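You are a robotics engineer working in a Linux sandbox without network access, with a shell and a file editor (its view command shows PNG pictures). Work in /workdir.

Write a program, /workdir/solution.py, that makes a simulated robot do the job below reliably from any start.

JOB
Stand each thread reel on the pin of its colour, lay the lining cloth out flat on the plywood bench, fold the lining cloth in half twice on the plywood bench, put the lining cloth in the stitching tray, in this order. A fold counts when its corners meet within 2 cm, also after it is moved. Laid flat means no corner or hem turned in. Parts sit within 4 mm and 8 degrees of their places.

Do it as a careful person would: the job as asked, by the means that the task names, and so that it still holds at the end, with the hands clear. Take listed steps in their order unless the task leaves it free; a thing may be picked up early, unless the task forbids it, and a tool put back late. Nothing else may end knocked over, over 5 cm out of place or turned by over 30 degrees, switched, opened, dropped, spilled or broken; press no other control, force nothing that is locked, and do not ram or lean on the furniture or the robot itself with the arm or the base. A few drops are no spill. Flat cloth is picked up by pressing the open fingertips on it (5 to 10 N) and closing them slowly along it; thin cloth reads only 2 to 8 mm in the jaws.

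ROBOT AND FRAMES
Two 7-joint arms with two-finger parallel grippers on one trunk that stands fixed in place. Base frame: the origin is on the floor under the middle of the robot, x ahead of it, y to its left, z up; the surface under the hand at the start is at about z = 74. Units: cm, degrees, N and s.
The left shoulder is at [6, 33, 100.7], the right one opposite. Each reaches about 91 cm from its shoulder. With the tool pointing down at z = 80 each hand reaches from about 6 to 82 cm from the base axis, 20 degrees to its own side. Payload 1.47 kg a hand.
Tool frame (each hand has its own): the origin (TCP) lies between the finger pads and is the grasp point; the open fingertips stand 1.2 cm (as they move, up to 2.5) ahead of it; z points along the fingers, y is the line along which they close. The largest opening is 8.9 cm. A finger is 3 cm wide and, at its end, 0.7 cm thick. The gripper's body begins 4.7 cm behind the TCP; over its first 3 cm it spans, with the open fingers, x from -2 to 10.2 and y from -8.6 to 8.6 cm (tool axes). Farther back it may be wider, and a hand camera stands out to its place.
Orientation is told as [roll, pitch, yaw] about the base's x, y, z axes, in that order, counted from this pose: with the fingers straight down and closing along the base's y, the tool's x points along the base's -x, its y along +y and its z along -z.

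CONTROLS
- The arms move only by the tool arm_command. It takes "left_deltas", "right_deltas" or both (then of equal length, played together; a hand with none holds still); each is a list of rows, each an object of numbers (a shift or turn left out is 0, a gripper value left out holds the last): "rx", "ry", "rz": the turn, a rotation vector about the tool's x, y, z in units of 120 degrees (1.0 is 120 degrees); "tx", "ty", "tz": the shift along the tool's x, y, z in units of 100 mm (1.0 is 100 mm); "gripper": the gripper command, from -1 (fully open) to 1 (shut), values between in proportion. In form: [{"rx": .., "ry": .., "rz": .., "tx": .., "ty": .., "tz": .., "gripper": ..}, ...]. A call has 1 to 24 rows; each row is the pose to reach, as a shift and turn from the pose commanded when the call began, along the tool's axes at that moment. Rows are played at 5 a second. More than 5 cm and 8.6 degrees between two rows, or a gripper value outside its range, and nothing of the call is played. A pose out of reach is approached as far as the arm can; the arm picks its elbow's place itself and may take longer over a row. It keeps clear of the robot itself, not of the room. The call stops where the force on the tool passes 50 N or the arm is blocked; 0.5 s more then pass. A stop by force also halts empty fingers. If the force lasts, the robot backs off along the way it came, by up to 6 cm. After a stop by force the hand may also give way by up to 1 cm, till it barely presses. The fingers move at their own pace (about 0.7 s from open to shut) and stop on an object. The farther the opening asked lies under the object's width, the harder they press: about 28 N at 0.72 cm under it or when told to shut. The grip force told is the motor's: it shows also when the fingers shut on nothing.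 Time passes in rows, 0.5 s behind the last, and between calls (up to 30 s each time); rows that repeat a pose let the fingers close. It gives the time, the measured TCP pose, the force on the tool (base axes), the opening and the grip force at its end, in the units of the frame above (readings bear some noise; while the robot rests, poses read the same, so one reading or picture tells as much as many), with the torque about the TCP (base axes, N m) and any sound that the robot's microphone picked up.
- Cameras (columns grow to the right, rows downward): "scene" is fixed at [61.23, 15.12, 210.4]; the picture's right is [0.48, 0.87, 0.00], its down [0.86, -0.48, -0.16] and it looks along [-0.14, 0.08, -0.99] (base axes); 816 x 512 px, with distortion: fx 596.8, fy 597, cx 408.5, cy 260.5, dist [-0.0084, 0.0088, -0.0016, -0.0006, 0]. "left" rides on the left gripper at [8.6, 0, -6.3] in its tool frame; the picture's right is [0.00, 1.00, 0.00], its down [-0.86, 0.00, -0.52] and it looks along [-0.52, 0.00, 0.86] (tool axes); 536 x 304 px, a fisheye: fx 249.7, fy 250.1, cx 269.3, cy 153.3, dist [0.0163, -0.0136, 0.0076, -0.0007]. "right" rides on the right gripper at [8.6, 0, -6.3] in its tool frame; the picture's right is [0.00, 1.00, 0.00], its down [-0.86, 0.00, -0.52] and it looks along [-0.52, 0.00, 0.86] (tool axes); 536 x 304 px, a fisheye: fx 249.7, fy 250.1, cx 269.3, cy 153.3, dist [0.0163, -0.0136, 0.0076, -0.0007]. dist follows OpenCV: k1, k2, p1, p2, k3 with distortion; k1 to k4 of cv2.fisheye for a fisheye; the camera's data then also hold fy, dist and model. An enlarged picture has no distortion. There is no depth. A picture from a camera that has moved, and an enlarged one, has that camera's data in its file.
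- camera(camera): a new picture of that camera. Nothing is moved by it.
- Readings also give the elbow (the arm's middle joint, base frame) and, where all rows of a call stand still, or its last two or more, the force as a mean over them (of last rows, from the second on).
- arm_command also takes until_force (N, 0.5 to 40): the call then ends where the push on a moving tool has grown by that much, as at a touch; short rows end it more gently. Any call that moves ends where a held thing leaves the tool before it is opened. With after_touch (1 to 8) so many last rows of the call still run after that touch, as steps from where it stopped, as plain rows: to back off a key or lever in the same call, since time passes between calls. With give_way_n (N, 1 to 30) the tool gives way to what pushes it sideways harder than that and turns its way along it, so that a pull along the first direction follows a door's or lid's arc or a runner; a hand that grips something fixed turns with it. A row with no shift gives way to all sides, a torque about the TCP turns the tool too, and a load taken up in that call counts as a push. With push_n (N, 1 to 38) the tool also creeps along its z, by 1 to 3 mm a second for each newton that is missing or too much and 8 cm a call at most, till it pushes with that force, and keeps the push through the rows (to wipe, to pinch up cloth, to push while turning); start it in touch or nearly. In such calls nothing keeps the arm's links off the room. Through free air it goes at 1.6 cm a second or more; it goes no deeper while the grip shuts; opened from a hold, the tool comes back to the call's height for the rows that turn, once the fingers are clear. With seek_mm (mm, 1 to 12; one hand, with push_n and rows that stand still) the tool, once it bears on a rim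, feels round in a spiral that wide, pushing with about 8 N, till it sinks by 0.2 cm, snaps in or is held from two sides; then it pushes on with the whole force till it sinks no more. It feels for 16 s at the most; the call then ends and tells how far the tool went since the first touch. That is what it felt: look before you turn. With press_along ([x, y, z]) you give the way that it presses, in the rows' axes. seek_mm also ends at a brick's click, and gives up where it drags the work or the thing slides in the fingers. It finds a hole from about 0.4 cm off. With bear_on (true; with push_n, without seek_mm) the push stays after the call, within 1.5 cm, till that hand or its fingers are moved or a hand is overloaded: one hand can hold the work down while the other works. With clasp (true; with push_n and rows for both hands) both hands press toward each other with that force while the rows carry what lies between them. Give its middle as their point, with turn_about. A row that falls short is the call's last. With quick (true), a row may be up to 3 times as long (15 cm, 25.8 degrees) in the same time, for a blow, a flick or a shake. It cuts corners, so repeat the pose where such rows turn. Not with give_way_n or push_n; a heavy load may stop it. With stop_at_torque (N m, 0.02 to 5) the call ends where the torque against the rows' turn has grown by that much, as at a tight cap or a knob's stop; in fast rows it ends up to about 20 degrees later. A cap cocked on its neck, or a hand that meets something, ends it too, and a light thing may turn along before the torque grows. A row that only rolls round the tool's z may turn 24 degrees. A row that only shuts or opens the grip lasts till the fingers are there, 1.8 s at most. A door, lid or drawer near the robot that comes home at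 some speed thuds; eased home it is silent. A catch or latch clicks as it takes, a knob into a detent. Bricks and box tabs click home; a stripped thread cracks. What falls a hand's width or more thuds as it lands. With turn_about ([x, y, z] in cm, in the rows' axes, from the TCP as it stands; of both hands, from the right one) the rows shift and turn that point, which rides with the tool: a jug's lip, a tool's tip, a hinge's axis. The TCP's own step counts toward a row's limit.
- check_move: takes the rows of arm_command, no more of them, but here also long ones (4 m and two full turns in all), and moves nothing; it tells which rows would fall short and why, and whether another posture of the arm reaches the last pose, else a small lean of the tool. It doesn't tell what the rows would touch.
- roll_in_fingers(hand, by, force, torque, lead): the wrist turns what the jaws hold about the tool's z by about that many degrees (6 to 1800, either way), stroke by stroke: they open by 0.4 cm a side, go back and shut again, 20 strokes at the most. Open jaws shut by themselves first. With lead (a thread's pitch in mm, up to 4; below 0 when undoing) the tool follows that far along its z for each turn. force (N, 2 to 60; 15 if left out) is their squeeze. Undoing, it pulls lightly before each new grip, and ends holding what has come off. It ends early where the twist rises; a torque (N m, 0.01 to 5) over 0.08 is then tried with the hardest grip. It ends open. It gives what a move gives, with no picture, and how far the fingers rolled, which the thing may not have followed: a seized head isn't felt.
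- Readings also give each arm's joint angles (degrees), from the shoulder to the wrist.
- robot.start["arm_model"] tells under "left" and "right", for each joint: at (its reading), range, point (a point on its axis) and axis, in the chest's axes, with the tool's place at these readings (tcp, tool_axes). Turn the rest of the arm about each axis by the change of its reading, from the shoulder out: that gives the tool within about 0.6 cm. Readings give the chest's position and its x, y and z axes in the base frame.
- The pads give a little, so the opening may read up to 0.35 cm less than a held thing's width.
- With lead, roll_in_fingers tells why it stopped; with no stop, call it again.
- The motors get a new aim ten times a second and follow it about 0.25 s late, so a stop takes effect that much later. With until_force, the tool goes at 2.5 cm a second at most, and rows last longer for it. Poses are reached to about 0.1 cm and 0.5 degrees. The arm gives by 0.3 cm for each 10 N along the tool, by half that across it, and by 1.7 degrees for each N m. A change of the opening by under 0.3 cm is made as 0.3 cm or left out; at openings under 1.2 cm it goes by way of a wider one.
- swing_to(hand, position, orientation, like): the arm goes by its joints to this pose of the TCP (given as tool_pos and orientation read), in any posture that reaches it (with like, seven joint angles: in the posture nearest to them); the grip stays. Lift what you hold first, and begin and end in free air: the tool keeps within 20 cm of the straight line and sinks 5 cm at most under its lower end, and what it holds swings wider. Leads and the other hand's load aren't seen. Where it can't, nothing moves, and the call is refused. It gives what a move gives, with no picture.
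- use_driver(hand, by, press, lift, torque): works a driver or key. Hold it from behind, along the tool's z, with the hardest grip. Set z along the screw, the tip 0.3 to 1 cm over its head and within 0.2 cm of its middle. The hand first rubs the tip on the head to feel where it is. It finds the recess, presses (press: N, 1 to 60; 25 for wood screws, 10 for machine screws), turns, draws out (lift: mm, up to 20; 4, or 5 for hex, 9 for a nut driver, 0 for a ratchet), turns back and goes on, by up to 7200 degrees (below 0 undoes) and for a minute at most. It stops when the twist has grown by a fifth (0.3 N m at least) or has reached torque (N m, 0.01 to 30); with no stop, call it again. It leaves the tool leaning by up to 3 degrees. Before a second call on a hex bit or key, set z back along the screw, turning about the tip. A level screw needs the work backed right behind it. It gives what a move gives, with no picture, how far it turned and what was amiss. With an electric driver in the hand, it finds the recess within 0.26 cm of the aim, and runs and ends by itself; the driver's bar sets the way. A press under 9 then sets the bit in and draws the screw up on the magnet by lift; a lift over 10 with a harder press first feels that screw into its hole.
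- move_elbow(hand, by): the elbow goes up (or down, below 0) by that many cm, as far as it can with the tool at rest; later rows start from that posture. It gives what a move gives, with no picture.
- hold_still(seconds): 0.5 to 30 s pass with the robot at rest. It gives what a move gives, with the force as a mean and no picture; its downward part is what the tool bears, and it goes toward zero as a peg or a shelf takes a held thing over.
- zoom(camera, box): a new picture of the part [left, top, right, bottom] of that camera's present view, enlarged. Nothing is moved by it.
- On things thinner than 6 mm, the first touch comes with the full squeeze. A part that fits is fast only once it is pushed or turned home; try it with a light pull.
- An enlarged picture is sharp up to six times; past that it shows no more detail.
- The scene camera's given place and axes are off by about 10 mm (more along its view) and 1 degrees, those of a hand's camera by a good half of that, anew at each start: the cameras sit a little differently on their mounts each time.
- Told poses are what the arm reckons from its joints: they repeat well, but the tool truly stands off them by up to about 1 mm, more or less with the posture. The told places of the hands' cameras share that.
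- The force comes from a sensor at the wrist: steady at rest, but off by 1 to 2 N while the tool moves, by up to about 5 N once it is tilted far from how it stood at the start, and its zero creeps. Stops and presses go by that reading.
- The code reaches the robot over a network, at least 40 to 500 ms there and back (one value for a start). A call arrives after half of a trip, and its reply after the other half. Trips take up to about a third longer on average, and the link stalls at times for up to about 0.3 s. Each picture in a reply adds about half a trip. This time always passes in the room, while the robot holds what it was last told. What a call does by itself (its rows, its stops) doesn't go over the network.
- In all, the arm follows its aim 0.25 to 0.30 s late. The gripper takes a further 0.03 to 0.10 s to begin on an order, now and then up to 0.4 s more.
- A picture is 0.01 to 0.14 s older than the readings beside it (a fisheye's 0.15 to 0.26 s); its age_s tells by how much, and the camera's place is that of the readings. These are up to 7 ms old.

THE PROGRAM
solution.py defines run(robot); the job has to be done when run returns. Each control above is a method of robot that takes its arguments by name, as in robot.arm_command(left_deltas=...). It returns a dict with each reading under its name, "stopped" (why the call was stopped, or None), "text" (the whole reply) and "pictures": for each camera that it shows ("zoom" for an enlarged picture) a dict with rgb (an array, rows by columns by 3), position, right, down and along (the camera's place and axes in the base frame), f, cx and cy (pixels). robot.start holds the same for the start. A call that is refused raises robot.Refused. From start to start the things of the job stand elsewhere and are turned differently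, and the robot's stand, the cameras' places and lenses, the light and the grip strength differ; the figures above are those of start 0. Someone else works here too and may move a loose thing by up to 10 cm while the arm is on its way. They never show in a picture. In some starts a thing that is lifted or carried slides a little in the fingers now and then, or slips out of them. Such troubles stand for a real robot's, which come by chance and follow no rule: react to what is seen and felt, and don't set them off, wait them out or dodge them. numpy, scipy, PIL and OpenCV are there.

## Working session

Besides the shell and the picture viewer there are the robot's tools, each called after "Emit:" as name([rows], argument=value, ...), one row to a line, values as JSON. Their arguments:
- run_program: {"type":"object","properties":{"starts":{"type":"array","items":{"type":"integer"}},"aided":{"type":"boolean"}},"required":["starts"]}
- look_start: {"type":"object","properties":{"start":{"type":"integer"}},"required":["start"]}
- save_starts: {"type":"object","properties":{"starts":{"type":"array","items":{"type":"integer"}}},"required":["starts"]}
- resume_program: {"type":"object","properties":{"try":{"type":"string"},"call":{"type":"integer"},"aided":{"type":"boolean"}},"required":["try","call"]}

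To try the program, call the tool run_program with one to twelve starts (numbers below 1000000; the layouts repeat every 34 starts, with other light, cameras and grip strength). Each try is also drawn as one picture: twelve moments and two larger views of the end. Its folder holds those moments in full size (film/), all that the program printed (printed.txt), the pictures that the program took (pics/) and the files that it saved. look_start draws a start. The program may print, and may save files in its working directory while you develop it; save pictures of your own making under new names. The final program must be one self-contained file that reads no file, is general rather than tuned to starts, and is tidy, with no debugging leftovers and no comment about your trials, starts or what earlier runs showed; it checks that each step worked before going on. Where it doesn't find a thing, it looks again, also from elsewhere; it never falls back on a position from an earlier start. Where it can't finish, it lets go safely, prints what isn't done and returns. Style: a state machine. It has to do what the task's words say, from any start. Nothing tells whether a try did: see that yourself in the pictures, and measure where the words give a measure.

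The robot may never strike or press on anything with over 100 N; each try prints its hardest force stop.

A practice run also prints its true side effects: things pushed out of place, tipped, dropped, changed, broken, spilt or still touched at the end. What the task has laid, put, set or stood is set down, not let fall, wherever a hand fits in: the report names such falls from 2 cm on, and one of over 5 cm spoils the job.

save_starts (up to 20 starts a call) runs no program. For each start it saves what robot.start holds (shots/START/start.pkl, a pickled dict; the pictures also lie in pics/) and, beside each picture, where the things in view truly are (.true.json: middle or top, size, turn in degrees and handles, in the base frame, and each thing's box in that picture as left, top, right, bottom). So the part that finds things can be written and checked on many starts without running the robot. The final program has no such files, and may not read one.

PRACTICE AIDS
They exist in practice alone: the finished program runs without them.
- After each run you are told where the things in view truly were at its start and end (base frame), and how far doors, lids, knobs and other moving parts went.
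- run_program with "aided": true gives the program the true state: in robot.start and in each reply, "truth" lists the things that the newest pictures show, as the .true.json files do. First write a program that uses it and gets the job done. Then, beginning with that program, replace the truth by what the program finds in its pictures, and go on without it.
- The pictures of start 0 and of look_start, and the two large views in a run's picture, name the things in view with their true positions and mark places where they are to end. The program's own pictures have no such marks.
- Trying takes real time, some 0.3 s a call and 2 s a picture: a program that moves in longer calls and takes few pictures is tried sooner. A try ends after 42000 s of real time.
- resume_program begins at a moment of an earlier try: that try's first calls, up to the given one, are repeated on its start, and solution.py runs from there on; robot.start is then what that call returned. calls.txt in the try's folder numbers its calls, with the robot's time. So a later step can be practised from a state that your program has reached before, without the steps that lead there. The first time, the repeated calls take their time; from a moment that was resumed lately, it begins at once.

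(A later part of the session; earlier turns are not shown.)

Emit:
run_program(starts=[10,13,9,3,20,16,17,1,2,22,4,8], aided=true)

```text
start 10: the program ran to its end; ended at 1932 s after 679 calls; force stops 0; side effects: lining is still touched; picture: runs/015_start10/film.png
truly, at the start (base frame, cm): stitching tray middle [53.4, -29.0, 76.7], turned -71.0 degrees; thread reel middle [32.6, 40.7, 77.7], turned -40.0 degrees; thread reel middle [65.8, 20.1, 76.8], turned 164.0 degrees; thread reel middle [40.7, 43.2, 77.7], turned -100.0 degrees; thread reel middle [46.8, 42.1, 77.7], turned -100.0 degrees; thread reel middle [50.6, 25.6, 76.8], turned -79.0 degrees; lining cloth middle [45.4, 6.7, 76.1], its own corners [[51.3, 12.8, 74.1], [56.0, 2.3, 74.1], [42.2, -4.9, 74.1], [33.3, 17.3, 74.1]], 28% lying open; plywood bench top [59.5, 0.7, 74.0], turned -90.0 degrees; stitching tray top [50.1, -30.1, 74.5], turned -71.0 degrees; reel board middle [40.7, 43.2, 74.4], turned -100.0 degrees
truly, at the end (base frame, cm): stitching tray middle [53.4, -29.0, 76.7], turned -71.0 degrees; thread reel middle [32.6, 40.7, 77.7], turned -40.0 degrees; thread reel middle [58.3, 53.1, 76.8], turned -162.0 degrees; thread reel middle [40.7, 43.2, 77.7], turned -100.0 degrees; thread reel middle [46.8, 42.1, 77.7], turned -100.0 degrees; thread reel middle [52.1, 53.2, 76.8], turned -45.0 degrees; lining cloth middle [44.7, 11.7, 74.4], its own corners [[25.7, 20.5, 74.1], [46.7, -3.9, 74.1], [49.4, -8.3, 74.1], [26.8, 16.7, 75.6]], 46% lying open; plywood bench top [59.5, 0.7, 74.0], turned -90.0 degrees; stitching tray top [50.1, -30.1, 74.5], turned -71.0 degrees; reel board middle [40.7, 43.2, 74.4], turned -100.0 degrees
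WATCHDOG

start 13: the program ran to its end; ended at 1907 s after 754 calls; force stops 0; side effects: lining is still touched; picture: runs/015_start13/film.png
truly, at the start (base frame, cm): stitching tray middle [56.1, -23.8, 76.7], turned -84.0 degrees; thread reel middle [45.4, 55.4, 76.8], turned -98.0 degrees; thread reel middle [53.4, 29.1, 76.8], turned -127.0 degrees; thread reel middle [46.7, 44.2, 77.7], turned -91.0 degrees; thread reel middle [52.9, 44.1, 77.7], turned -91.0 degrees; thread reel middle [33.0, 28.0, 76.8], turned 43.0 degrees; lining cloth middle [50.4, 11.6, 76.1], its own corners [[56.4, 17.8, 74.1], [61.0, 7.3, 74.1], [47.2, 0.1, 74.1], [38.3, 22.3, 74.1]], 28% lying open; plywood bench top [64.5, 5.7, 74.0], turned -90.0 degrees; stitching tray top [52.7, -24.1, 74.5], turned -84.0 degrees; reel board middle [46.7, 44.2, 74.4], turned -91.0 degrees
truly, at the end (base frame, cm): stitching tray middle [56.1, -23.8, 76.7], turned -84.0 degrees; thread reel middle [45.4, 55.4, 76.8], turned -98.0 degrees; thread reel middle [58.3, 54.1, 76.8], turned -99.0 degrees; thread reel middle [46.8, 44.6, 77.7], turned -91.0 degrees; thread reel middle [53.0, 44.4, 77.7], turned -91.0 degrees; thread reel middle [52.1, 54.0, 76.8], turned 79.0 degrees; lining cloth middle [53.3, 15.8, 112.9], its own corners [[50.7, 36.5, 102.3], [51.6, 28.6, 115.5], [51.2, 0.5, 127.9], [48.6, 0.6, 94.9]], 14% lying open; plywood bench top [64.5, 5.7, 74.0], turned -90.0 degrees; stitching tray top [52.7, -24.1, 74.5], turned -84.0 degrees
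WATCHDOG

start 9: the program ran to its end; ended at 2061 s after 695 calls; force stops 0; side effects: lining is still touched; picture: runs/015_start9/film.png
truly, at the start (base frame, cm): stitching tray middle [55.5, -36.1, 76.7], turned 106.0 degrees; thread reel middle [40.3, 48.7, 76.8], turned 136.0 degrees; thread reel middle [60.4, 38.8, 76.8], turned 157.0 degrees; thread reel middle [43.8, 34.9, 77.7], turned -94.0 degrees; thread reel middle [50.0, 34.4, 77.7], turned -94.0 degrees; thread reel middle [37.8, 26.0, 76.8], turned 85.0 degrees; lining cloth middle [52.6, 5.1, 76.2], its own corners [[56.8, 11.5, 74.1], [63.7, 3.3, 74.8], [47.3, -6.2, 74.1], [41.2, 14.5, 74.1]], 27% lying open; plywood bench top [64.5, -4.3, 74.0], turned -90.0 degrees; stitching tray top [58.9, -35.1, 74.5], turned 106.0 degrees; reel board middle [43.8, 34.9, 74.4], turned -94.0 degrees
truly, at the end (base frame, cm): stitching tray middle [55.5, -36.1, 76.7], turned 106.0 degrees; thread reel middle [40.3, 48.7, 76.8], turned 136.0 degrees; thread reel middle [60.4, 38.8, 76.8], turned 157.0 degrees; thread reel middle [43.8, 34.9, 77.7], turned -94.0 degrees; thread reel middle [50.0, 34.4, 77.7], turned -94.0 degrees; thread reel middle [57.9, 45.5, 76.8], turned 111.0 degrees; lining cloth middle [45.5, 11.3, 74.6], its own corners [[31.0, -10.8, 74.1], [61.2, -4.5, 74.0], [58.9, 26.3, 74.1], [28.4, 24.6, 74.1]], 73% lying open; plywood bench top [64.5, -4.3, 74.0], turned -90.0 degrees; stitching tray top [58.9, -35.1, 74.5], turned 106.0 degrees; reel board middle [43.8, 34.9, 74.4], turned -94.0 degrees
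WATCHDOG

start 3: the program ran to its end; ended at 2003 s after 793 calls; force stops 0; side effects: lining is still touched; picture: runs/015_start3/film.png
truly, at the start (base frame, cm): stitching tray middle [56.2, -29.0, 76.7], turned 22.0 degrees; thread reel middle [29.5, 23.7, 76.8], turned 135.0 degrees; thread reel middle [64.6, 22.4, 76.8], turned -96.0 degrees; thread reel middle [39.1, 39.3, 77.7], turned -90.0 degrees; thread reel middle [45.3, 39.3, 77.7], turned -90.0 degrees; thread reel middle [36.3, 47.6, 76.8], turned -124.0 degrees; lining cloth middle [44.7, 10.7, 76.1], its own corners [[48.8, 16.4, 74.1], [55.4, 6.2, 74.1], [41.4, 0.8, 74.4], [31.6, 22.2, 74.1]], 30% lying open; plywood bench top [59.5, 0.7, 74.0], turned -90.0 degrees; stitching tray top [57.5, -32.2, 74.5], turned 22.0 degrees; reel board middle [39.1, 39.3, 74.4], turned -90.0 degrees
truly, at the end (base frame, cm): stitching tray middle [56.2, -29.0, 76.7], turned 22.0 degrees; thread reel middle [58.1, 48.9, 76.8], turned 39.0 degrees; thread reel middle [52.0, 49.0, 76.8], turned -65.0 degrees; thread reel middle [38.0, 39.6, 77.7], turned -90.0 degrees; thread reel middle [44.2, 39.6, 77.7], turned -90.0 degrees; thread reel middle [36.3, 47.6, 76.8], turned -124.0 degrees; lining cloth middle [53.5, 12.8, 101.7], its own corners [[55.0, 29.1, 118.9], [51.1, 1.5, 118.9], [50.3, 0.6, 84.5], [56.2, 24.3, 80.2]], 13% lying open; plywood bench top [59.5, 0.7, 74.0], turned -90.0 degrees; stitching tray top [57.5, -32.3, 74.5], turned 22.0 degrees
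WATCHDOG

start 20: the program ran to its end; ended at 1949 s after 662 calls; force stops 0; side effects: none; picture: runs/015_start20/film.png
truly, at the start (base frame, cm): stitching tray middle [53.5, -31.5, 76.7], turned -107.0 degrees; thread reel middle [48.2, 25.4, 76.8], turned 66.0 degrees; thread reel middle [65.4, 40.9, 76.8], turned 28.0 degrees; thread reel middle [46.1, 39.0, 77.7], turned -103.0 degrees; thread reel middle [52.1, 37.6, 77.7], turned -103.0 degrees; thread reel middle [55.7, 26.3, 76.8], turned 60.0 degrees; lining cloth middle [50.4, 6.6, 76.1], its own corners [[56.4, 12.8, 74.1], [61.0, 2.3, 74.1], [47.2, -4.9, 74.1], [38.3, 17.3, 74.1]], 28% lying open; plywood bench top [64.5, 0.7, 74.0], turned -90.0 degrees; stitching tray top [50.1, -30.4, 74.5], turned -107.0 degrees; reel board middle [46.1, 39.0, 74.4], turned -103.0 degrees
truly, at the end (base frame, cm): stitching tray middle [53.5, -31.5, 76.7], turned -107.0 degrees; thread reel middle [57.7, 49.4, 76.8], turned 94.0 degrees; thread reel middle [65.4, 40.9, 76.8], turned 28.0 degrees; thread reel middle [46.1, 39.0, 77.7], turned -103.0 degrees; thread reel middle [52.1, 37.6, 77.7], turned -103.0 degrees; thread reel middle [51.7, 49.2, 76.8], turned 88.0 degrees; lining cloth middle [48.2, 7.9, 74.3], its own corners [[67.0, -11.7, 74.3], [70.5, 25.1, 74.1], [28.4, 27.3, 74.1], [27.7, -8.5, 74.6]], 90% lying open; plywood bench top [64.5, 0.7, 74.0], turned -90.0 degrees; stitching tray top [50.1, -30.4, 74.5], turned -107.0 degrees; reel board middle [46.1, 39.0, 74.4], turned -103.0 degrees
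WATCHDOG

start 16: the program ran to its end; ended at 1852 s after 724 calls; force stops 0; side effects: none; picture: runs/015_start16/film.png
truly, at the start (base frame, cm): stitching tray middle [60.2, -31.7, 76.7], turned 52.0 degrees; thread reel middle [30.5, 18.9, 76.8], turned 131.0 degrees; thread reel middle [52.1, 28.1, 76.8], turned -127.0 degrees; thread reel middle [45.3, 37.1, 77.7], turned -93.0 degrees; thread reel middle [51.5, 36.8, 77.7], turned -93.0 degrees; thread reel middle [56.7, 16.7, 76.8], turned 38.0 degrees; lining cloth middle [45.2, 1.7, 76.5], its own corners [[49.3, 5.8, 74.1], [55.1, -4.2, 74.1], [38.0, -8.0, 74.1], [39.7, 13.0, 74.1]], 26% lying open; plywood bench top [64.5, -4.3, 74.0], turned -90.0 degrees; stitching tray top [63.0, -33.8, 74.5], turned 52.0 degrees; reel board middle [45.3, 37.1, 74.4], turned -93.0 degrees
truly, at the end (base frame, cm): stitching tray middle [60.2, -31.7, 76.7], turned 52.0 degrees; thread reel middle [46.1, 47.0, 76.8], turned -104.0 degrees; thread reel middle [52.0, 47.0, 76.8], turned 47.0 degrees; thread reel middle [45.3, 38.0, 77.7], turned -96.0 degrees; thread reel middle [51.4, 37.3, 77.7], turned -96.0 degrees; thread reel middle [57.9, 46.9, 76.8], turned 71.0 degrees; lining cloth middle [49.6, 12.8, 74.3], its own corners [[70.6, -5.8, 74.2], [69.3, 25.9, 74.1], [29.5, 32.4, 75.1], [28.5, -5.2, 74.1]], 88% lying open; plywood bench top [64.5, -4.3, 74.0], turned -90.0 degrees; stitching tray top [63.0, -33.8, 74.5], turned 52.0 degrees; reel board middle [45.3, 38.0, 74.4], turned -96.0 degrees
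WATCHDOG

start 17: the program ran to its end; ended at 1875 s after 716 calls; force stops 0; side effects: lining is still touched; picture: runs/015_start17/film.png
truly, at the start (base frame, cm): stitching tray middle [50.4, -32.1, 76.7], turned -171.0 degrees; thread reel middle [57.1, 49.3, 76.8], turned -2.0 degrees; thread reel middle [31.7, 15.2, 76.8], turned -76.0 degrees; thread reel middle [44.5, 35.7, 77.7], turned -90.0 degrees; thread reel middle [50.7, 35.7, 77.7], turned -90.0 degrees; thread reel middle [42.0, 20.4, 76.8], turned -146.0 degrees; lining cloth middle [46.7, 6.9, 76.3], its own corners [[51.5, 10.1, 74.0], [54.6, 0.8, 76.6], [39.7, 0.0, 74.1], [43.7, 19.3, 76.5]], 25% lying open; plywood bench top [64.5, -4.3, 74.0], turned -90.0 degrees; stitching tray top [49.8, -28.6, 74.5], turned -171.0 degrees; reel board middle [44.5, 35.7, 74.4], turned -90.0 degrees
truly, at the end (base frame, cm): stitching tray middle [50.4, -32.1, 76.7], turned -171.0 degrees; thread reel middle [57.1, 49.3, 76.8], turned -2.0 degrees; thread reel middle [51.9, 46.0, 76.8], turned 127.0 degrees; thread reel middle [44.5, 36.3, 77.7], turned -90.0 degrees; thread reel middle [50.7, 36.3, 77.7], turned -90.0 degrees; thread reel middle [63.9, 46.0, 76.8], turned 156.0 degrees; lining cloth middle [42.7, 8.9, 74.5], its own corners [[33.6, -9.1, 74.1], [32.2, 21.2, 74.0], [33.7, 22.7, 74.2], [36.5, -2.5, 74.8]], 44% lying open; plywood bench top [64.5, -4.3, 74.0], turned -90.0 degrees; stitching tray top [49.8, -28.6, 74.5], turned -171.0 degrees; reel board middle [44.5, 36.4, 74.4], turned -90.0 degrees
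WATCHDOG

start 1: the program ran to its end; ended at 1833 s after 704 calls; force stops 2, the hardest at 54 N; side effects: lining is still touched; picture: runs/015_start1/film.png
truly, at the start (base frame, cm): stitching tray middle [49.8, -31.4, 76.7], turned 142.0 degrees; thread reel middle [60.0, 44.4, 76.8], turned 102.0 degrees; thread reel middle [37.0, 21.7, 76.8], turned 14.0 degrees; thread reel middle [39.5, 40.7, 77.7], turned -90.0 degrees; thread reel middle [45.7, 40.7, 77.7], turned -90.0 degrees; thread reel middle [28.6, 26.9, 76.8], turned -53.0 degrees; lining cloth middle [42.3, 7.8, 76.5], its own corners [[47.6, 14.5, 75.9], [52.7, 5.0, 77.3], [40.4, -3.3, 74.1], [28.0, 16.1, 74.1]], 26% lying open; plywood bench top [59.5, 0.7, 74.0], turned -90.0 degrees; stitching tray top [51.9, -28.6, 74.5], turned 142.0 degrees; reel board middle [39.5, 40.7, 74.4], turned -90.0 degrees
truly, at the end (base frame, cm): stitching tray middle [49.8, -31.4, 76.7], turned 142.0 degrees; thread reel middle [60.0, 44.4, 76.8], turned 102.0 degrees; thread reel middle [58.0, 51.0, 76.8], turned 113.0 degrees; thread reel middle [39.5, 41.2, 77.7], turned -92.0 degrees; thread reel middle [45.7, 41.0, 77.7], turned -92.0 degrees; thread reel middle [51.8, 50.9, 76.8], turned 103.0 degrees; lining cloth middle [39.2, 14.9, 74.6], its own corners [[50.2, -4.1, 74.6], [50.6, 33.1, 74.1], [46.8, 33.7, 74.9], [44.5, -1.0, 74.1]], 46% lying open; plywood bench top [59.5, 0.7, 74.0], turned -90.0 degrees; stitching tray top [51.9, -28.6, 74.5], turned 142.0 degrees; reel board middle [39.6, 41.2, 74.4], turned -92.0 degrees
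WATCHDOG

start 2: the program ran to its end; ended at 2138 s after 778 calls; force stops 0; side effects: lining is still touched; picture: runs/015_start2/film.png
truly, at the start (base frame, cm): stitching tray middle [63.2, -34.2, 76.7], turned -149.0 degrees; thread reel middle [64.3, 15.7, 76.8], turned 73.0 degrees; thread reel middle [58.1, 17.5, 76.8], turned -144.0 degrees; thread reel middle [45.5, 34.2, 77.7], turned -97.0 degrees; thread reel middle [51.6, 33.4, 77.7], turned -97.0 degrees; thread reel middle [53.7, 48.8, 76.8], turned -70.0 degrees; lining cloth middle [48.6, 7.0, 76.3], its own corners [[53.9, 9.9, 74.1], [57.2, -1.1, 75.0], [39.8, -0.8, 74.0], [42.4, 18.3, 74.1]], 25% lying open; plywood bench top [64.5, -4.3, 74.0], turned -90.0 degrees; stitching tray top [61.4, -31.2, 74.5], turned -149.0 degrees; reel board middle [45.5, 34.2, 74.4], turned -97.0 degrees
truly, at the end (base frame, cm): stitching tray middle [63.2, -34.2, 76.7], turned -149.0 degrees; thread reel middle [46.0, 44.4, 76.8], turned 105.0 degrees; thread reel middle [58.1, 44.4, 76.8], turned -129.0 degrees; thread reel middle [45.5, 34.4, 77.7], turned -98.0 degrees; thread reel middle [51.6, 33.5, 77.7], turned -98.0 degrees; thread reel middle [53.7, 48.8, 76.8], turned -70.0 degrees; lining cloth middle [43.2, 3.7, 75.0], its own corners [[32.8, 25.3, 75.3], [34.9, -9.5, 77.2], [33.5, -12.0, 74.6], [59.2, 0.4, 75.6]], 47% lying open; plywood bench top [64.5, -4.3, 74.0], turned -90.0 degrees; stitching tray top [61.4, -31.2, 74.5], turned -149.0 degrees; reel board middle [45.5, 34.4, 74.4], turned -98.0 degrees
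WATCHDOG

start 22: the program ran to its end; ended at 1809 s after 667 calls; force stops 0; side effects: lining is still touched; picture: runs/015_start22/film.png
truly, at the start (base frame, cm): stitching tray middle [53.8, -37.4, 76.7], turned -69.0 degrees; thread reel middle [33.3, 44.3, 76.8], turned 19.0 degrees; thread reel middle [43.1, 45.4, 76.8], turned 151.0 degrees; thread reel middle [43.1, 33.2, 77.7], turned -85.0 degrees; thread reel middle [49.3, 33.7, 77.7], turned -85.0 degrees; thread reel middle [40.0, 23.2, 76.8], turned 30.0 degrees; lining cloth middle [48.4, 7.2, 76.6], its own corners [[52.5, 12.0, 74.1], [59.0, 1.9, 74.9], [43.2, -0.6, 74.1], [41.2, 17.0, 74.1]], 23% lying open; plywood bench top [64.5, -4.3, 74.0], turned -90.0 degrees; stitching tray top [50.5, -38.7, 74.5], turned -69.0 degrees; reel board middle [43.1, 33.2, 74.4], turned -85.0 degrees
truly, at the end (base frame, cm): stitching tray middle [53.8, -37.4, 76.7], turned -69.0 degrees; thread reel middle [33.3, 44.3, 76.8], turned 19.0 degrees; thread reel middle [43.1, 45.4, 76.8], turned 151.0 degrees; thread reel middle [43.1, 33.2, 77.7], turned -85.0 degrees; thread reel middle [49.3, 33.8, 77.7], turned -85.0 degrees; thread reel middle [51.9, 43.0, 76.8], turned 59.0 degrees; lining cloth middle [46.9, 6.0, 74.3], its own corners [[68.1, 24.4, 74.5], [65.3, -10.1, 74.1], [30.0, -12.5, 77.7], [29.9, 22.8, 75.9]], 87% lying open; plywood bench top [64.5, -4.3, 74.0], turned -90.0 degrees; stitching tray top [50.5, -38.7, 74.5], turned -69.0 degrees; reel board middle [43.1, 33.2, 74.4], turned -85.0 degrees
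WATCHDOG

start 4: the program ran to its end; ended at 2151 s after 810 calls; force stops 1, the hardest at 66 N; side effects: none; picture: runs/015_start4/film.png
truly, at the start (base frame, cm): stitching tray middle [66.6, -16.8, 76.7], turned -94.0 degrees; thread reel middle [37.7, 42.6, 77.7], turned 61.0 degrees; thread reel middle [55.8, 32.0, 76.8], turned -131.0 degrees; thread reel middle [46.5, 45.0, 77.7], turned -87.0 degrees; thread reel middle [52.6, 45.4, 77.7], turned -87.0 degrees; thread reel middle [42.5, 25.7, 76.8], turned -59.0 degrees; lining cloth middle [50.4, 11.6, 76.1], its own corners [[56.4, 17.8, 74.1], [61.0, 7.3, 74.1], [47.2, 0.1, 74.1], [38.3, 22.3, 74.1]], 28% lying open; plywood bench top [64.5, 5.7, 74.0], turned -90.0 degrees; stitching tray top [63.1, -16.5, 74.5], turned -94.0 degrees; reel board middle [46.5, 45.0, 74.4], turned -87.0 degrees
truly, at the end (base frame, cm): stitching tray middle [66.5, -16.8, 76.7], turned -94.0 degrees; thread reel middle [35.1, 53.1, 75.4], turned -101.0 degrees; thread reel middle [57.8, 54.9, 76.8], turned -106.0 degrees; thread reel middle [48.0, 45.7, 77.7], turned -88.0 degrees; thread reel middle [54.2, 46.0, 77.7], turned -87.0 degrees; thread reel middle [51.7, 54.9, 76.8], turned 5.0 degrees; lining cloth middle [52.9, 17.2, 74.2], its own corners [[71.6, 38.4, 74.4], [74.8, 2.9, 76.2], [34.0, -3.7, 74.5], [29.8, 32.1, 74.1]], 94% lying open; plywood bench top [64.5, 5.7, 74.0], turned -90.0 degrees; stitching tray top [63.1, -16.5, 74.5], turned -94.0 degrees; reel board middle [47.9, 45.7, 74.4], turned -87.0 degrees
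WATCHDOG

start 8: the program ran to its end; ended at 2096 s after 765 calls; force stops 0; side effects: lining is still touched; picture: runs/015_start8/film.png
truly, at the start (base frame, cm): stitching tray middle [59.8, -32.6, 76.7], turned -125.0 degrees; thread reel middle [41.4, 47.6, 76.8], turned -71.0 degrees; thread reel middle [68.2, 15.0, 76.8], turned 15.0 degrees; thread reel middle [42.5, 35.6, 77.7], turned -91.0 degrees; thread reel middle [48.7, 35.5, 77.7], turned -91.0 degrees; thread reel middle [40.8, 23.7, 76.8], turned -116.0 degrees; lining cloth middle [51.1, 9.0, 76.2], its own corners [[56.4, 12.8, 74.1], [58.7, 4.1, 77.6], [45.3, -1.8, 74.1], [41.4, 20.6, 74.1]], 25% lying open; plywood bench top [64.5, -4.3, 74.0], turned -90.0 degrees; stitching tray top [56.9, -30.6, 74.5], turned -125.0 degrees; reel board middle [42.5, 35.6, 74.4], turned -91.0 degrees
truly, at the end (base frame, cm): stitching tray middle [59.8, -32.6, 76.7], turned -125.0 degrees; thread reel middle [41.4, 47.6, 76.8], turned -71.0 degrees; thread reel middle [64.0, 45.5, 76.8], turned 41.0 degrees; thread reel middle [42.5, 35.7, 77.7], turned -92.0 degrees; thread reel middle [48.7, 35.5, 77.7], turned -92.0 degrees; thread reel middle [57.9, 45.5, 76.8], turned -56.0 degrees; lining cloth middle [42.3, 8.7, 74.3], its own corners [[25.0, 30.0, 74.2], [60.1, 29.3, 74.7], [59.7, -12.3, 76.2], [23.0, -11.5, 74.1]], 89% lying open; plywood bench top [64.5, -4.3, 74.0], turned -90.0 degrees; stitching tray top [56.9, -30.6, 74.5], turned -125.0 degrees; reel board middle [42.5, 35.7, 74.4], turned -92.0 degrees
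WATCHDOG
```

```bash
cd /workdir/dev && python cs.py 015 10 13 9 20 | sed 's/ u[0-9.]* fN//g; s/<[0-9]* /</g' | cut -c1-1500; cat ../runs/015_start*/trials.jsonl | wc -l; cat ../runs/015_start*/log.txt | grep ^STATE | sort | uniq -c | sort -rn | grep cloth; cat ../runs/015_start*/log.txt | grep ^SETBACK | cut -c1-60 | sort | uniq -c | sort -rn | head
```

```text
9: [59s/75] <a414> L <a838> L w0.24 w0.2 <a1098 M25.9/12.6> L <a1598 u0.6 f0 z1.9,0.0,0.0,1.2> FOLD w0.2 w0.2 <a805 u0.5 f1 M1.1/0.6> TRIAL w0.2 w0.2 w0.4 w0.15 w0.55 w0.64 w0.29 <a625 M3.2/7.0> L <a805> L <a859> L <a839> L w0.2 w0.0 w0.0 !#194(the lining cloth is not in the fingers) RECOVER <a825> L <a775> L w0.24 <a446 M35.1> L <a1004> L w0.0 w0.2 w0.0 !#248(the lining cloth is not in the fingers) RECOVER <a1006> L w0.0 w0.24 w0.0 !#264(the lining cloth is not in the fingers) RECOVER <a1010> L w0.15 w0.0 w0.15 <a1335 M27.9/34.8> L w0.15 w0.24 <a1543 M33.4/37.1> SMOOTH <a1578> SMOOTH <a1570> L <a1414> SMOOTH <a1571> SMOOTH <a1572> L <a1483> SMOOTH <a1559> SMOOTH <a1558> L w0.2 w0.24 <a1406 M32.1/33.1> L w0.0 w0.2 w0.0 !#445(the lining cloth is not in the fingers) RECOVER <a1308> L w0.0 w0.2 w0.29 <a1355 M35.1/30.3> L w0.15 w0.2 <a1414 M35.9/32.7> SMOOTH <a1435> SMOOTH <a1497> SMOOTH <a1456> L w0.48 w0.55 <a1302 M33.1/31.2> L <a1336> L w0.29 w0.15 <a1456 M36.5/27.3> SMOOTH <a1493> SMOOTH <a1310> L <a1037> L w0.2 <a769 M12.7/22.1> L <a1068> L w0.09 w0.2 !#666(stopped in row 16 (right hand): the held thing l) RECOVER <a549> L <a1221> L w0.0 w0.24 w0.0 !#695(the lining cloth is not in the fingers) WATCHDOG [2061s/6006]
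10: [69s/88] <a428> L <a1577> SMOOTH <a1580 u0.8 f0 z0.4,0.4,0.6,0.0> FOLD w0.15 w0.19 <a809 u1.3 f1 M0.6/0.6> TRIAL w0.19 w0.19 w0.43 w1.4 w1.4 <a741 M1.9/0.9> L <a808> L <a818> L !#161(stopped in row 3 (right hand): the held thing le) RECOVER <a769> L w0.25 w0.28 <a687 M23.9/1.6> L <a502> L <a928> L w0.19 w0.19 <a1386 M27.4/35.6> L <a1583> SMOOTH <a1597 u0.6 f0 z0.0,0.4,1.4,0.5> FOLD w0.19 w0.19 <a822 u0.7 f1 M0.1/1.0> TRIAL w0.4 w0.37 w0.4 w0.47 w0.15 w0.19 <a698 M2.3/1.7> L <a797> L <a822> L <a807> L w0.25 w0.19 <a1291 M30.1/21.9> L w0.19 <a1556 u1.0 f0 M35.4/36.2> FOLD w0.25 w0.25 <a811 u2.0 f1 M3.6/1.8> FOLD w0.31 w0.31 <a427 u1.7 f2 M4.9> CARRY w0.25 <a263 M11.0> L <a451> L <a1072> L <a1224> L <a1564> SMOOTH <a1580> SMOOTH <a1579> L <a1458> SMOOTH <a1622> SMOOTH <a1623> L w0.19 w0.15 <a1241 M28.1/36.3> L w0.25 <a506 M54.2> L w0.25 w0.25 <a548 M46.4> L !#580(stopped in row 3 (right hand): the held thing le) RECOVER <a516> L <a1287> L w0.19 w0.19 <a1438 M32.9/36.1> SMOOTH <a1560> SMOOTH <a1595 u0.7 f0 z0.4,1.4,0.0,1.7> FOLD w0.19 w0.19 <a805 u0.5 f1 M2.4/1.1> TRIAL w0.47 w0.19 WATCHDOG [1932s/6017]
13: [63s/83] <a429> L <a1556> SMOOTH <a1569> SMOOTH <a1556> L w0.0 w0.2 w0.44 <a1399 M31.5/35.2> L w0.2 w0.15 <a1485 M37.7/33.8> SMOOTH <a1565 u0.7 f0 z0.0,0.0,0.3,1.0> FOLD w0.2 w0.2 <a809 u0.3 f1 M0.4/0.3> TRIAL w0.84 w0.33 w0.44 w0.2 <a754 M2.5/1.3> L <a412> L w0.84 w0.64 <a756 M5.4/2.5> L w0.29 w0.15 <a822 M28.9/1.1> L w0.11 w0.33 <a1412 M33.9/34.9> SMOOTH <a1434> SMOOTH <a1508> SMOOTH <a1507> L w0.11 w0.2 !#291(stopped in row 16 (right hand): the held thing l) RECOVER <a549> L <a1014> L <a1567> SMOOTH <a1565> L w0.2 w0.2 <a1383 M32.3/33.1> L w0.2 w0.0 w0.29 <a510 M50.2> L <a638> L <a880> L <a1437> SMOOTH <a1483> SMOOTH <a1425> L w0.24 w0.68 !#445(stopped in row 3 (left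 hand): the held thing lef) RECOVER <a1285> L w0.2 <a1398 M31.0/33.9> L w0.4 w0.24 <a1455 M36.8/33.0> SMOOTH <a1406> L w0.24 w0.2 <a1298 M26.5/23.6> L w0.0 w0.2 w0.2 !#526(stopped in row 3 (right hand): the held thing le) RECOVER <a1242> L w0.0 w0.24 <a588 M48.2> L w0.24 w0.73 <a556 M36.0> L <a857> L <a957> L w0.2 w0.0 w0.15 <a1183 M28.8/22.4> L <a1541> SMOOTH <a1595 u0.4 f0 z0.0,0.0,0.0,0.0> FOLD w0.2 w0.2 <a814 u0.4 f1 M0.3/0.4> TRIAL w0.29 w0.48 w0.33 w0.33 w0.29 w0.15 w0.59 <a719 M8.6/3.2> L w0.24 w0.15 <a573 M28.8> L w0.29 w0.33 <a501 M33.4> L <a569> L WATCHDOG [1907s/6033]
20: [81s/100] <a429> L w0.21 w1.33 <a1137 M22.5/30.6> L w0.36 w0.23 <a1342 M36.9/33.5> L w0.21 w0.21 <a1504 M35.4/36.5> SMOOTH <a1530> SMOOTH <a1591> SMOOTH <a1591> L <a1612 u0.5 f0 z0.0,0.0,1.2,0.4> FOLD !#138(stopped in row 11 (left hand): the held thing le) RECOVER <a1483> SMOOTH <a1621 u0.3 f0 z0.0,0.0,0.0,0.4> FOLD w0.21 w0.21 <a821 u0.2 f1 M0.4/0.2> FOLD w0.39 w1.51 <a645 M0.5/0.3> L <a1063> L <a1586 u0.9 f0 z1.2,0.0,0.3,1.8> FOLD w1.04 w0.65 !#228(stopped in row 3 (right hand): the held thing le) RECOVER <a1361> L w0.21 w0.0 w0.0 !#246(the lining cloth is not in the fingers) RECOVER <a1339> L w0.23 w0.13 <a596 M22.2/29.1> L <a564> L <a659> L <a689> L !#319(stopped in row 3 (right hand): the held thing le) RECOVER <a633> L w0.65 w0.21 <a682 M27.3/21.9> L <a1392> L <a1502> SMOOTH <a1513> SMOOTH <a1563> SMOOTH <a1531> L <a1568> SMOOTH <a1611 u0.6 f0 z0.6,0.0,1.1,0.6> FOLD w0.21 w0.21 <a822 u0.3 f1 M0.5/0.9> TRIAL w0.39 w1.33 w0.21 w1.43 <a757 M4.2/0.6> L <a498> L w0.23 <a399 M31.1> L w0.23 w0.23 <a523 M38.5> L <a818> L w0.23 w0.36 <a1366 M25.6/37.8> L w0.21 w0.23 <a1281 M34.4/35.7> L w0.29 w0.0 w0.36 <a1328 M29.7/36.4> L w0.36 w0.39 !#600(stopped in row 3 (right hand): the held thing le) RECOVER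 <a1263> L w0.21 <a694 M7.7/28.3> L <a990> L w0.16 w0.21 <a1250 M22.9/37.1> L w0.0 w0.21 w0.99 WATCHDOG [1948s/6000]
62
    553 STATE look_at_cloth
    356 STATE lift_cloth
    320 STATE lay_cloth
    135 STATE smooth_cloth
     51 STATE recover_cloth
     41 STATE fold_cloth
     16 STATE trial_cloth
     12 STATE begin_cloth
      4 STATE carry_cloth
     11 SETBACK the lining cloth is not in the fingers
      7 SETBACK stopped in row 3 (right hand): the held thing left t
      7 SETBACK stopped in row 1 (left hand): the held thing left th
      4 SETBACK stopped in row 4 (left hand): the held thing left th
      3 SETBACK stopped in row 3 (left hand): the held thing left th
      3 SETBACK stopped in row 1 (right hand): the held thing left t
      2 SETBACK stopped in row 8 (left hand): the arm was blocked (a
      2 SETBACK stopped in row 4 (right hand): the held thing left t
      2 SETBACK stopped in row 16 (right hand): the held thing left 
      1 SETBACK stopped in row 9 (right hand): the held thing left t
```

```bash
cd /workdir/dev && cat > tri.py <<'E'
import json,glob,sys,numpy as np
R=[]
for d in glob.glob(f'/workdir/runs/{sys.argv[1]}_start*'):
    for i,l in enumerate(open(d+'/trials.jsonl')): v=json.loads(l); v['st']=d.split('start')[-1]; v['i']=i; R.append(v)
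if __name__=='__main__':
  for v in sorted(R,key=lambda v:(v['kind'],v['tilt'],v['opening'],v['force'])):
    T1=np.array(v['T1']); near=np.argsort(np.linalg.norm(np.array(v['T0'])-v['spot'],axis=1))[:2]
    mv=np.linalg.norm(T1[near,:2]-np.array(v['T0'])[near],axis=1)
    print(f"{v['kind']:6} o{v['opening']:.1f} F{v['force']:.0f} t{v['tilt']} in{v['inset']} r{v['rows']} {'ev' if v['step'] is None else 'sw'} pl{v['prelift']:.0f} off{v['off']} | {v['w0']} {v['w1']} mv {mv.round(1)} z {(T1[near,2]-74.1).round(1)} {v['st']}#{v['pic']}")
E
python tri.py 015
```

```text
along  o5.0 F20 t0 in4.0 r4 ev pl0 off11.4 | 1.04 0.99 mv [1.5 0.1] z [1.3 0.7] 22#431
along  o5.0 F20 t0 in4.0 r11 ev pl0 off-5.7 | 0.18 0.18 mv [4.6 0.9] z [2.1 0. ] 1#677
along  o5.0 F20 t0 in0.5 r11 ev pl0 off-11.4 | 0.19 0.19 mv [2.9 0.3] z [2.6 0.3] 16#275
along  o6.5 F6 t0 in4.0 r4 ev pl0 off-11.4 | 0.84 0.2 mv [4.  1.1] z [0.1 0.5] 13#144
along  o6.5 F10 t0 in1.2 r4 ev pl0 off11.4 | 1.4 1.4 mv [3.4 1.4] z [2. 0.] 10#114
along  o6.5 F20 t0 in1.2 r11 sw pl0 off-5.7 | 1.43 1.43 mv [8.2 5.1] z [1.4 0.7] 20#487
along  o6.5 F20 t0 in2.0 r11 sw pl0 off-5.7 | 0.55 0.55 mv [5.9 8.7] z [3.1 0.5] 9#124
along  o6.5 F20 t0 in0.5 r4 ev pl0 off5.7 | 1.4 1.4 mv [3.8 0.4] z [0. 0.] 10#122
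along  o6.5 F20 t0 in0.5 r11 sw pl0 off5.7 | 0.19 0.19 mv [0.4 0.7] z [0. 0.] 16#424
along  o8.5 F6 t0 in0.5 r11 sw pl0 off-5.7 | 0.33 0.33 mv [8.5 9.7] z [2.6 1.9] 13#673
along  o8.5 F10 t0 in4.0 r11 ev pl0 off-11.4 | 1.33 1.33 mv [1.  2.1] z [0.5 3.5] 20#471
along  o8.5 F10 t0 in1.2 r11 ev pl0 off-5.7 | 0.19 0.19 mv [2.5 2. ] z [0. 0.] 10#298
along  o8.5 F10 t0 in0.5 r11 ev pl0 off-11.4 | 0.47 0.47 mv [7.4 6.4] z [1.  0.5] 10#671
along  o8.5 F10 t0 in2.0 r11 ev pl0 off-11.4 | 0.33 0.33 mv [8.4 5.2] z [1.5 1.3] 17#702
along  o8.5 F10 t0 in1.2 r4 ev pl0 off11.4 | 2.24 0.19 mv [3.2 0.5] z [2.4 0. ] 16#404
along  o8.5 F20 t0 in0.5 r11 ev pl0 off11.4 | 0.39 0.31 mv [4.6 4.8] z [1.6 0. ] 20#463
along  o8.5 F20 t0 in0.5 r11 ev pl0 off5.7 | 0.32 0.32 mv [6.  5.5] z [1.6 0. ] 22#410
along  o8.5 F20 t0 in0.5 r11 sw pl0 off5.7 | 0.4 0.4 mv [2.  2.5] z [0. 0.] 3#132
along  o8.5 F20 t0 in0.5 r11 ev pl0 off-5.7 | 0.2 0.2 mv [4.5 5.6] z [3.  0.8] 3#148
along  o5.0 F6 t18 in1.7 r4 ev pl0 off11.4 | 0.2 0.2 mv [2.9 0.4] z [2.6 0. ] 13#170
along  o5.0 F6 t18 in1.7 r4 ev pl0 off5.7 | 0.21 0.21 mv [0.1 2.9] z [0. 0.] 20#479
along  o5.0 F6 t18 in2.5 r20 ev pl0 off5.7 | 0.37 0.37 mv [3.6 4. ] z [1.1 0. ] 17#710
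along  o5.0 F10 t18 in2.5 r4 sw pl0 off-11.4 | 0.35 0.29 mv [7.  5.3] z [2.4 2.6] 3#124
along  o5.0 F10 t18 in1.7 r20 ev pl0 off11.4 | 0.19 0.19 mv [2.5 0.1] z [3. 0.] 16#265
along  o5.0 F20 t18 in1.7 r4 ev pl0 off5.7 | 0.29 0.29 mv [3.5 6.1] z [0. 0.] 13#681
along  o6.5 F10 t18 in1.7 r20 ev pl0 off11.4 | 0.33 0.33 mv [5.5 3.4] z [0.7 1.2] 13#665
along  o8.5 F6 t18 in1.7 r11 sw pl0 off5.7 | 0.32 0.32 mv [1.  1.1] z [0.  0.3] 22#320
along  o8.5 F6 t18 in1.7 r4 ev pl0 off11.4 | 1.47 1.47 mv [1.5 5. ] z [0.  1.5] 16#126
along  o8.5 F20 t18 in2.5 r11 sw pl0 off5.7 | 0.44 0.44 mv [0.9 0.7] z [0. 0.] 13#162
along  o8.5 F20 t18 in1.7 r11 sw pl0 off5.7 | 0.4 0.35 mv [2.2 2.5] z [0.9 0. ] 9#108
calong o5.5 F20 t0 in2.0 r20 sw pl0 offb | 0.29 0.29 mv [3. 5.] z [7.  4.2] 9#140
calong o5.5 F20 t0 in4.0 r11 sw pl0 offa | 0.22 0.22 mv [2.  6.2] z [4.3 5.3] 1#564
cbis   o4.2 F6 t0 in0.5 r4 ev pl0 offa | 0.64 0.44 mv [0.5 1. ] z [3.5 3. ] 9#132
cbis   o4.2 F6 t0 in1.2 r11 ev pl0 offa | 0.13 0.13 mv [0.1 1.1] z [3.3 4.8] 16#283
cbis   o5.8 F20 t0 in1.2 r11 ev pl0 offb | 0.59 0.33 mv [1.7 1.7] z [3.4 4.8] 13#701
cbis   o5.8 F20 t0 in4.0 r4 ev pl0 offa | 0.28 0.24 mv [1.6 3.3] z [1.9 6.9] 22#439
cbis   o5.8 F20 t0 in0.5 r11 ev pl0 offb | 1.25 1.25 mv [0.7 1.3] z [6.7 5.4] 22#447
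cbis   o5.8 F20 t0 in0.5 r11 ev pl0 offb | 0.3 0.3 mv [1.7 2.1] z [3.7 3.8] 1#572
cout   o5.5 F6 t0 in2.0 r20 sw pl0 offa | 0.15 0.15 mv [4.7 0.2] z [5.4 0.8] 13#691
cout   o5.5 F6 t0 in0.5 r20 sw pl0 offb | 0.19 0.19 mv [0.2 5.5] z [0.  3.9] 16#291
diag   o6.4 F6 t0 in2.0 r11 sw pl0 off-5.7 | 0.2 0.2 mv [7.2 6.4] z [1.  0.6] 22#297
diag   o6.4 F6 t0 in2.0 r20 sw pl0 off-11.4 | 0.16 0.16 mv [3.9 1.4] z [5.5 0.9] 16#414
diag   o8.6 F10 t0 in3.5 r4 sw pl0 off11.4 | 0.3 0.22 mv [4.1 7.3] z [3.4 6.6] 1#539
diag   o8.6 F20 t0 in3.5 r4 sw pl0 off-5.7 | 0.33 0.29 mv [5.7 7.3] z [2.  2.5] 13#154
diag   o8.6 F20 t0 in3.5 r11 sw pl0 off11.4 | 0.29 0.29 mv [2.6 6.2] z [3.2 4.2] 3#140
first  o5.0 F6 t0 in1.2 r20 ev pl0 off11.4 | 0.2 0.2 mv [4.9 1.6] z [0. 0.] 9#99
first  o5.0 F10 t0 in2.0 r11 ev pl0 off-11.4 | 0.18 0.18 mv [5.7 0.4] z [0.7 0.6] 1#528
first  o5.0 F10 t0 in1.2 r11 ev pl5 off-11.4 | 0.19 0.19 mv [2.7 3. ] z [0.  0.1] 10#96
first  o5.0 F10 t0 in2.0 r4 ev pl0 off-5.7 | 0.19 0.19 mv [3.4 1.6] z [0.9 0.4] 16#245
first  o6.5 F6 t0 in1.2 r4 ev pl0 off-11.4 | 0.48 0.33 mv [3.5 1.6] z [0.6 0. ] 13#656
first  o6.5 F10 t0 in2.0 r11 ev pl5 off-5.7 | 0.36 0.36 mv [2.8 3.7] z [0.  0.1] 22#401
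first  o6.5 F20 t0 in2.0 r20 ev pl5 off11.4 | 0.24 0.24 mv [2.4 5.5] z [0.  0.1] 22#310
first  o6.5 F20 t0 in2.0 r11 ev pl5 off-11.4 | 0.28 0.28 mv [3.8 3.6] z [0.7 0.8] 22#422
first  o8.5 F6 t0 in2.0 r4 ev pl0 off-5.7 | 0.41 0.18 mv [2.  2.2] z [0.  0.3] 1#517
first  o8.5 F6 t0 in1.2 r4 ev pl5 off5.7 | 0.78 0.41 mv [6.  2.5] z [0.5 0. ] 1#553
first  o8.5 F6 t0 in1.2 r20 ev pl0 off-11.4 | 0.15 0.15 mv [2.2 4.2] z [1. 0.] 10#287
first  o8.5 F6 t0 in2.0 r11 ev pl0 off-5.7 | 0.48 0.48 mv [1.9 6.1] z [0.  0.6] 16#395
first  o8.5 F20 t0 in2.0 r11 ev pl5 off11.4 | 0.4 0.4 mv [3.4 3. ] z [1.2 0. ] 10#275
out    o3.5 F10 t0 in2.0 r20 sw pl0 off-11.4 | 0.15 0.0 mv [0.2 0.2] z [0. 0.] 9#116
out    o3.5 F6 t0 in2.0 r11 sw pl0 off5.7 | 0.4 0.19 mv [0.2 1.3] z [0.  0.8] 10#262
out    o3.5 F6 t0 in2.0 r11 sw pl0 off5.7 | 0.24 0.19 mv [2.4 0.2] z [3.1 0. ] 16#255
out    o5.0 F20 t0 in3.5 r20 sw pl0 off-5.7 | 0.43 0.43 mv [2.  3.1] z [0.7 0. ] 10#106
```

```bash
cd /workdir/dev && python cs.py 015 1 2 3 4 8 16 17 22 | sed 's/ u[0-9.]* fN//g; s/<[0-9]* /</g; s/ M[0-9.]*\/[1-9][0-9]\.[0-9]//g; s/(stopped in row [0-9]* ([a-z]* hand): the held[^)]*)/slip/g; s/(the lining cloth is not in the fingers)/miss/g; s/ RECOVER//g; s/SMOOTH/S/g' | python -c "
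import sys,re
for l in sys.stdin:
    l=re.sub(r' L( w[\d.]+)+',' Lb',l); l=re.sub(r'<a(\d+)( M[\d./]+)?>',r'\1',l); print(l.strip()[:900])"
```

```text
1: [69s/93] 386 Lb 1073 L 1548 S 1525 Lb 1384 L 1576 S <a1595 u1.0 f0 z0.0,0.0,0.3,0.0> FOLD w0.18 w0.18 <a798 u0.6 f1 M3.8/0.8> FOLD w0.37 w0.33 <a414 u1.5 f2 M5.0> CARRY w0.63 270 Lb 448 Lb 637 L 1012 Lb 981 Lb 1035 L !#243slip 944 L 1303 Lb !#273slip 1186 Lb 1332 L 1378 L !#313(stopped in row 11 (left hand): the force on the ) 1373 L 1283 Lb 668 L 899 Lb 1379 Lb 1523 S 1595 S 1583 Lb 1441 S 1587 S 1586 L 1580 S <a1589 u0.8 f0 z0.7,0.0,0.0,2.4> FOLD w0.22 w0.22 <a806 u0.7 f1 M2.8/0.6> TRIAL w0.3 w0.41 w0.0 w0.18 w0.3 w0.0 w0.78 w0.22 w0.3 695 Lb 444 L 885 L 1374 Lb 1476 S 1580 S 1589 S <a1580 u0.8 f0 z0.2,0.0,0.0,1.7> FOLD w0.18 w0.18 <a802 u0.6 f1 M2.0/0.1> TRIAL w0.18 w0.18 !#687(stopped in row 9 (left hand): the force on the t) 740 L WATCHDOG [1833s/6025]
2: [74s/93] 379 L 1044 Lb 1346 L 1564 S 1590 S 1583 L 1557 S 1577 S 1578 Lb 1377 Lb 1468 S 1462 L 1608 S <a1623 u0.3 f0 z0.5,1.0,1.3,1.5> FOLD w0.18 w0.18 <a782 u0.7 f1 M4.0/5.5> FOLD w0.3 w0.22 747 L 1482 S 1576 S 1576 Lb 1358 Lb 1297 Lb !#320miss 1290 L 1274 L 789 L 709 L 896 L 1393 L 1364 Lb 1275 Lb 1376 Lb 1425 S 1427 Lb !#476slip 1372 L 1542 S 1564 S 1507 Lb 1319 L 1543 S 1583 S 1582 Lb 1327 Lb !#594slip 1288 L 1421 S 1421 Lb 1403 L 1372 Lb 1387 Lb !#689slip 1298 L 1581 S <a1586 u0.9 f0 z0.4,1.1,0.3,1.7> FOLD w0.18 w0.18 <a817 u0.6 f1 M2.6/1.4> FOLD w0.59 w0.81 711 L 794 L WATCHDOG [2138s/6009]
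3: [62s/84] 464 L 1523 S 1537 S 1526 L <a1611 u0.7 f0 z1.0,1.7,0.9,1.2> FOLD w0.2 w0.2 <a815 u0.6 f1 M3.4/2.7> TRIAL w0.35 w0.4 w0.29 w0.2 668 L 1017 Lb !#173slip 1000 Lb !#187slip 980 Lb 1283 L 1468 S 1471 Lb 1416 S 1434 S !#286(stopped in row 8 (left hand): the arm was blocke) 1463 S !#295(stopped in row 8 (left hand): the arm was blocke) 1272 L 1576 S 1617 S 1593 Lb !#342slip 1529 S 1473 Lb !#368slip 1406 S 1416 S 1418 Lb 1380 Lb 1568 S <a1619 u0.5 f0 z0.0,0.0,0.6,1.9> FOLD w0.2 w0.2 <a819 u0.3 f1 M1.2/0.1> FOLD w0.35 w1.43 650 L 562 L 741 Lb 580 L 1313 L 1582 S <a1621 u0.4 f0 z0.0,0.0,0.5,1.2> FOLD w0.2 w0.2 <a824 u0.6 f1 M0.4/0.5> FOLD w0.44 w0.2 765 Lb 898 Lb 1366 Lb !#613slip 1204 Lb !#629slip 562 L 582 Lb 744 L 950 L 1102 L 1367 L 1570 S <a1603 u0.8 f0 z0.0,0.0,0.7,1.3> FOLD w0.2 w0.2 <a802 u0.9 f1 M2.6/2.2> FOLD w0.2 w0.29 <a409 u1.5 f2 M2.8> CARRY w0.33 305 L 813 L WATCHDOG [20
4: [65s/87] 428 Lb !#52slip 438 L 1158 L 1360 L 1455 S 1448 Lb 1428 L 1583 S 1571 Lb 1374 Lb !#187slip 1305 L 1538 S <a1605 u1.0 f0 z0.7,2.0,0.6,0.0> FOLD !#230slip 1466 Lb 1454 S 1328 L 1365 L 1417 S 1426 S 1465 S 1467 Lb 1007 Lb !#357(stopped in row 21 (left hand): the force on the ) 736 L 483 L 1107 Lb 1065 Lb 1117 Lb 1246 L 1410 S 1436 S 1418 Lb 1333 L 1490 S 1554 S 1595 S 1490 L 1407 S 1364 L 1241 Lb 505 L 1188 Lb 1214 Lb 1067 Lb 1217 Lb 1361 L 1465 S 1553 S 1559 Lb !#736miss 1480 S 1514 S 1581 S 1592 Lb !#793slip 1510 S WATCHDOG [2151s/6007]
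8: [74s/94] 375 L 936 L 1512 L 1560 S 1550 Lb 1339 L 1483 S 1477 Lb !#150slip 518 Lb 1340 L 1580 S 1541 L 1477 S 1557 S 1547 Lb 1443 S 1430 Lb !#274slip 1392 L 1335 Lb 1380 Lb 1364 Lb 1252 Lb 1073 L 1386 Lb 1448 S 1501 S 1399 Lb 1243 Lb 1229 Lb 711 L 828 L 1256 Lb 437 Lb 1081 Lb 1213 L 1488 S 1504 S 1429 Lb 1337 Lb !#621slip 398 Lb 639 L 1451 S 1505 S 1513 Lb !#686slip 1423 S 1462 S 1474 S 1560 Lb !#724miss 1494 S 1519 S 1546 S 1532 Lb !#765slip WATCHDOG [2096s/6005]
16: [94s/124] 399 L 1542 S 1551 S 1555 L <a1600 u0.9 f0 z0.3,2.0,2.6,2.0> FOLD w0.19 w0.19 <a802 u1.5 f1 M4.0/4.0> TRIAL w1.47 !#134slip <a782 u1.9 f1> FOLD w0.45 w1.25 590 L 1126 Lb 1547 S 1559 S 1557 L <a1602 u1.0 f0 z0.0,0.2,0.5,1.5> FOLD w0.19 w0.19 <a810 u0.7 f1 M1.6/0.5> TRIAL w0.19 w0.19 w0.24 w0.19 w0.19 w0.13 w0.19 767 L 479 L 516 L 1050 Lb 1266 L 1583 S <a1581 u0.7 f0 z0.4,0.0,0.4,0.0> FOLD w0.19 w0.19 <a817 u0.3 f1 M2.6/0.9> TRIAL w0.29 w0.48 w2.24 w0.16 w0.19 726 L 834 Lb 495 L 1165 L 1465 S 1472 Lb 1353 L 1566 S <a1568 u0.8 f0 z0.9,0.8,0.0,0.0> FOLD w0.19 w0.19 <a811 u0.3 f1 M0.5/0.3> FOLD w0.24 w0.77 <a406 u1.2 f2 M1.7> CARRY w0.35 234 L 548 Lb 921 Lb 913 L 982 Lb 562 Lb 1063 Lb 1243 Lb 1304 Lb 1339 Lb WATCHDOG [1852s/6005]
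17: [67s/94] 380 L 1427 S 1507 S <a1587 u0.7 f0 z0.0,0.1,-1.2,0.7> FOLD w0.18 w0.18 <a807 u0.4 f1 M1.0/0.3> FOLD w0.59 w0.33 434 L 941 L 1238 Lb 586 L 1105 Lb 1142 Lb 1343 L 1386 Lb !#245miss 1370 L 1365 Lb 542 L 962 L 1292 Lb 1243 Lb 1343 Lb !#354slip 1257 L 1507 S 1408 Lb 1245 L 469 L 641 Lb 1109 Lb 1388 Lb !#478slip 287 L 809 L 1107 Lb !#523slip 1056 Lb 989 Lb 1123 Lb 1531 S 1538 Lb 1204 Lb 1301 Lb 1334 L 1480 S 1554 S <a1602 u0.8 f0 z0.4,1.6,0.0,1.8> FOLD w0.18 w0.18 <a788 u1.3 f1 M1.0/2.7> TRIAL w0.33 w0.37 w0.33 WATCHDOG [1874s/6004]
22: [47s/65] 342 L 681 Lb 1020 L 1598 S 1595 Lb 1323 Lb !#106miss 1293 Lb !#122slip 632 L 582 L 1471 S 1543 S 1465 Lb !#199slip 275 L 595 L 1008 Lb 1305 L 1546 S <a1604 u0.6 f0 z0.0,1.4,0.3,0.0> FOLD w0.24 w0.2 <a813 u0.5 f1 M0.2/2.6> TRIAL w0.2 w0.32 w0.24 w0.32 w0.0 !#327slip 652 L 847 L 1473 S <a1566 u0.8 f0 z0.0,0.0,0.5,0.1> FOLD w0.2 w0.2 <a817 u1.1 f1 M1.1/1.7> TRIAL w0.2 w0.36 w0.32 w1.36 w0.28 w1.04 w0.28 w1.25 678 L 784 L 1487 S <a1597 u0.7 f0 z0.5,0.0,0.2,1.7> FOLD w0.24 w0.76 765 L 776 Lb 777 Lb 438 Lb 629 Lb 611 L 737 L 645 L 1353 Lb 1544 S 1563 S 1456 L WATCHDOG [1809s/6013]
```

```bash
cd /workdir/dev && python looks.py 015 f=0 size=390 cols=5 n=15
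```

```text
15
```

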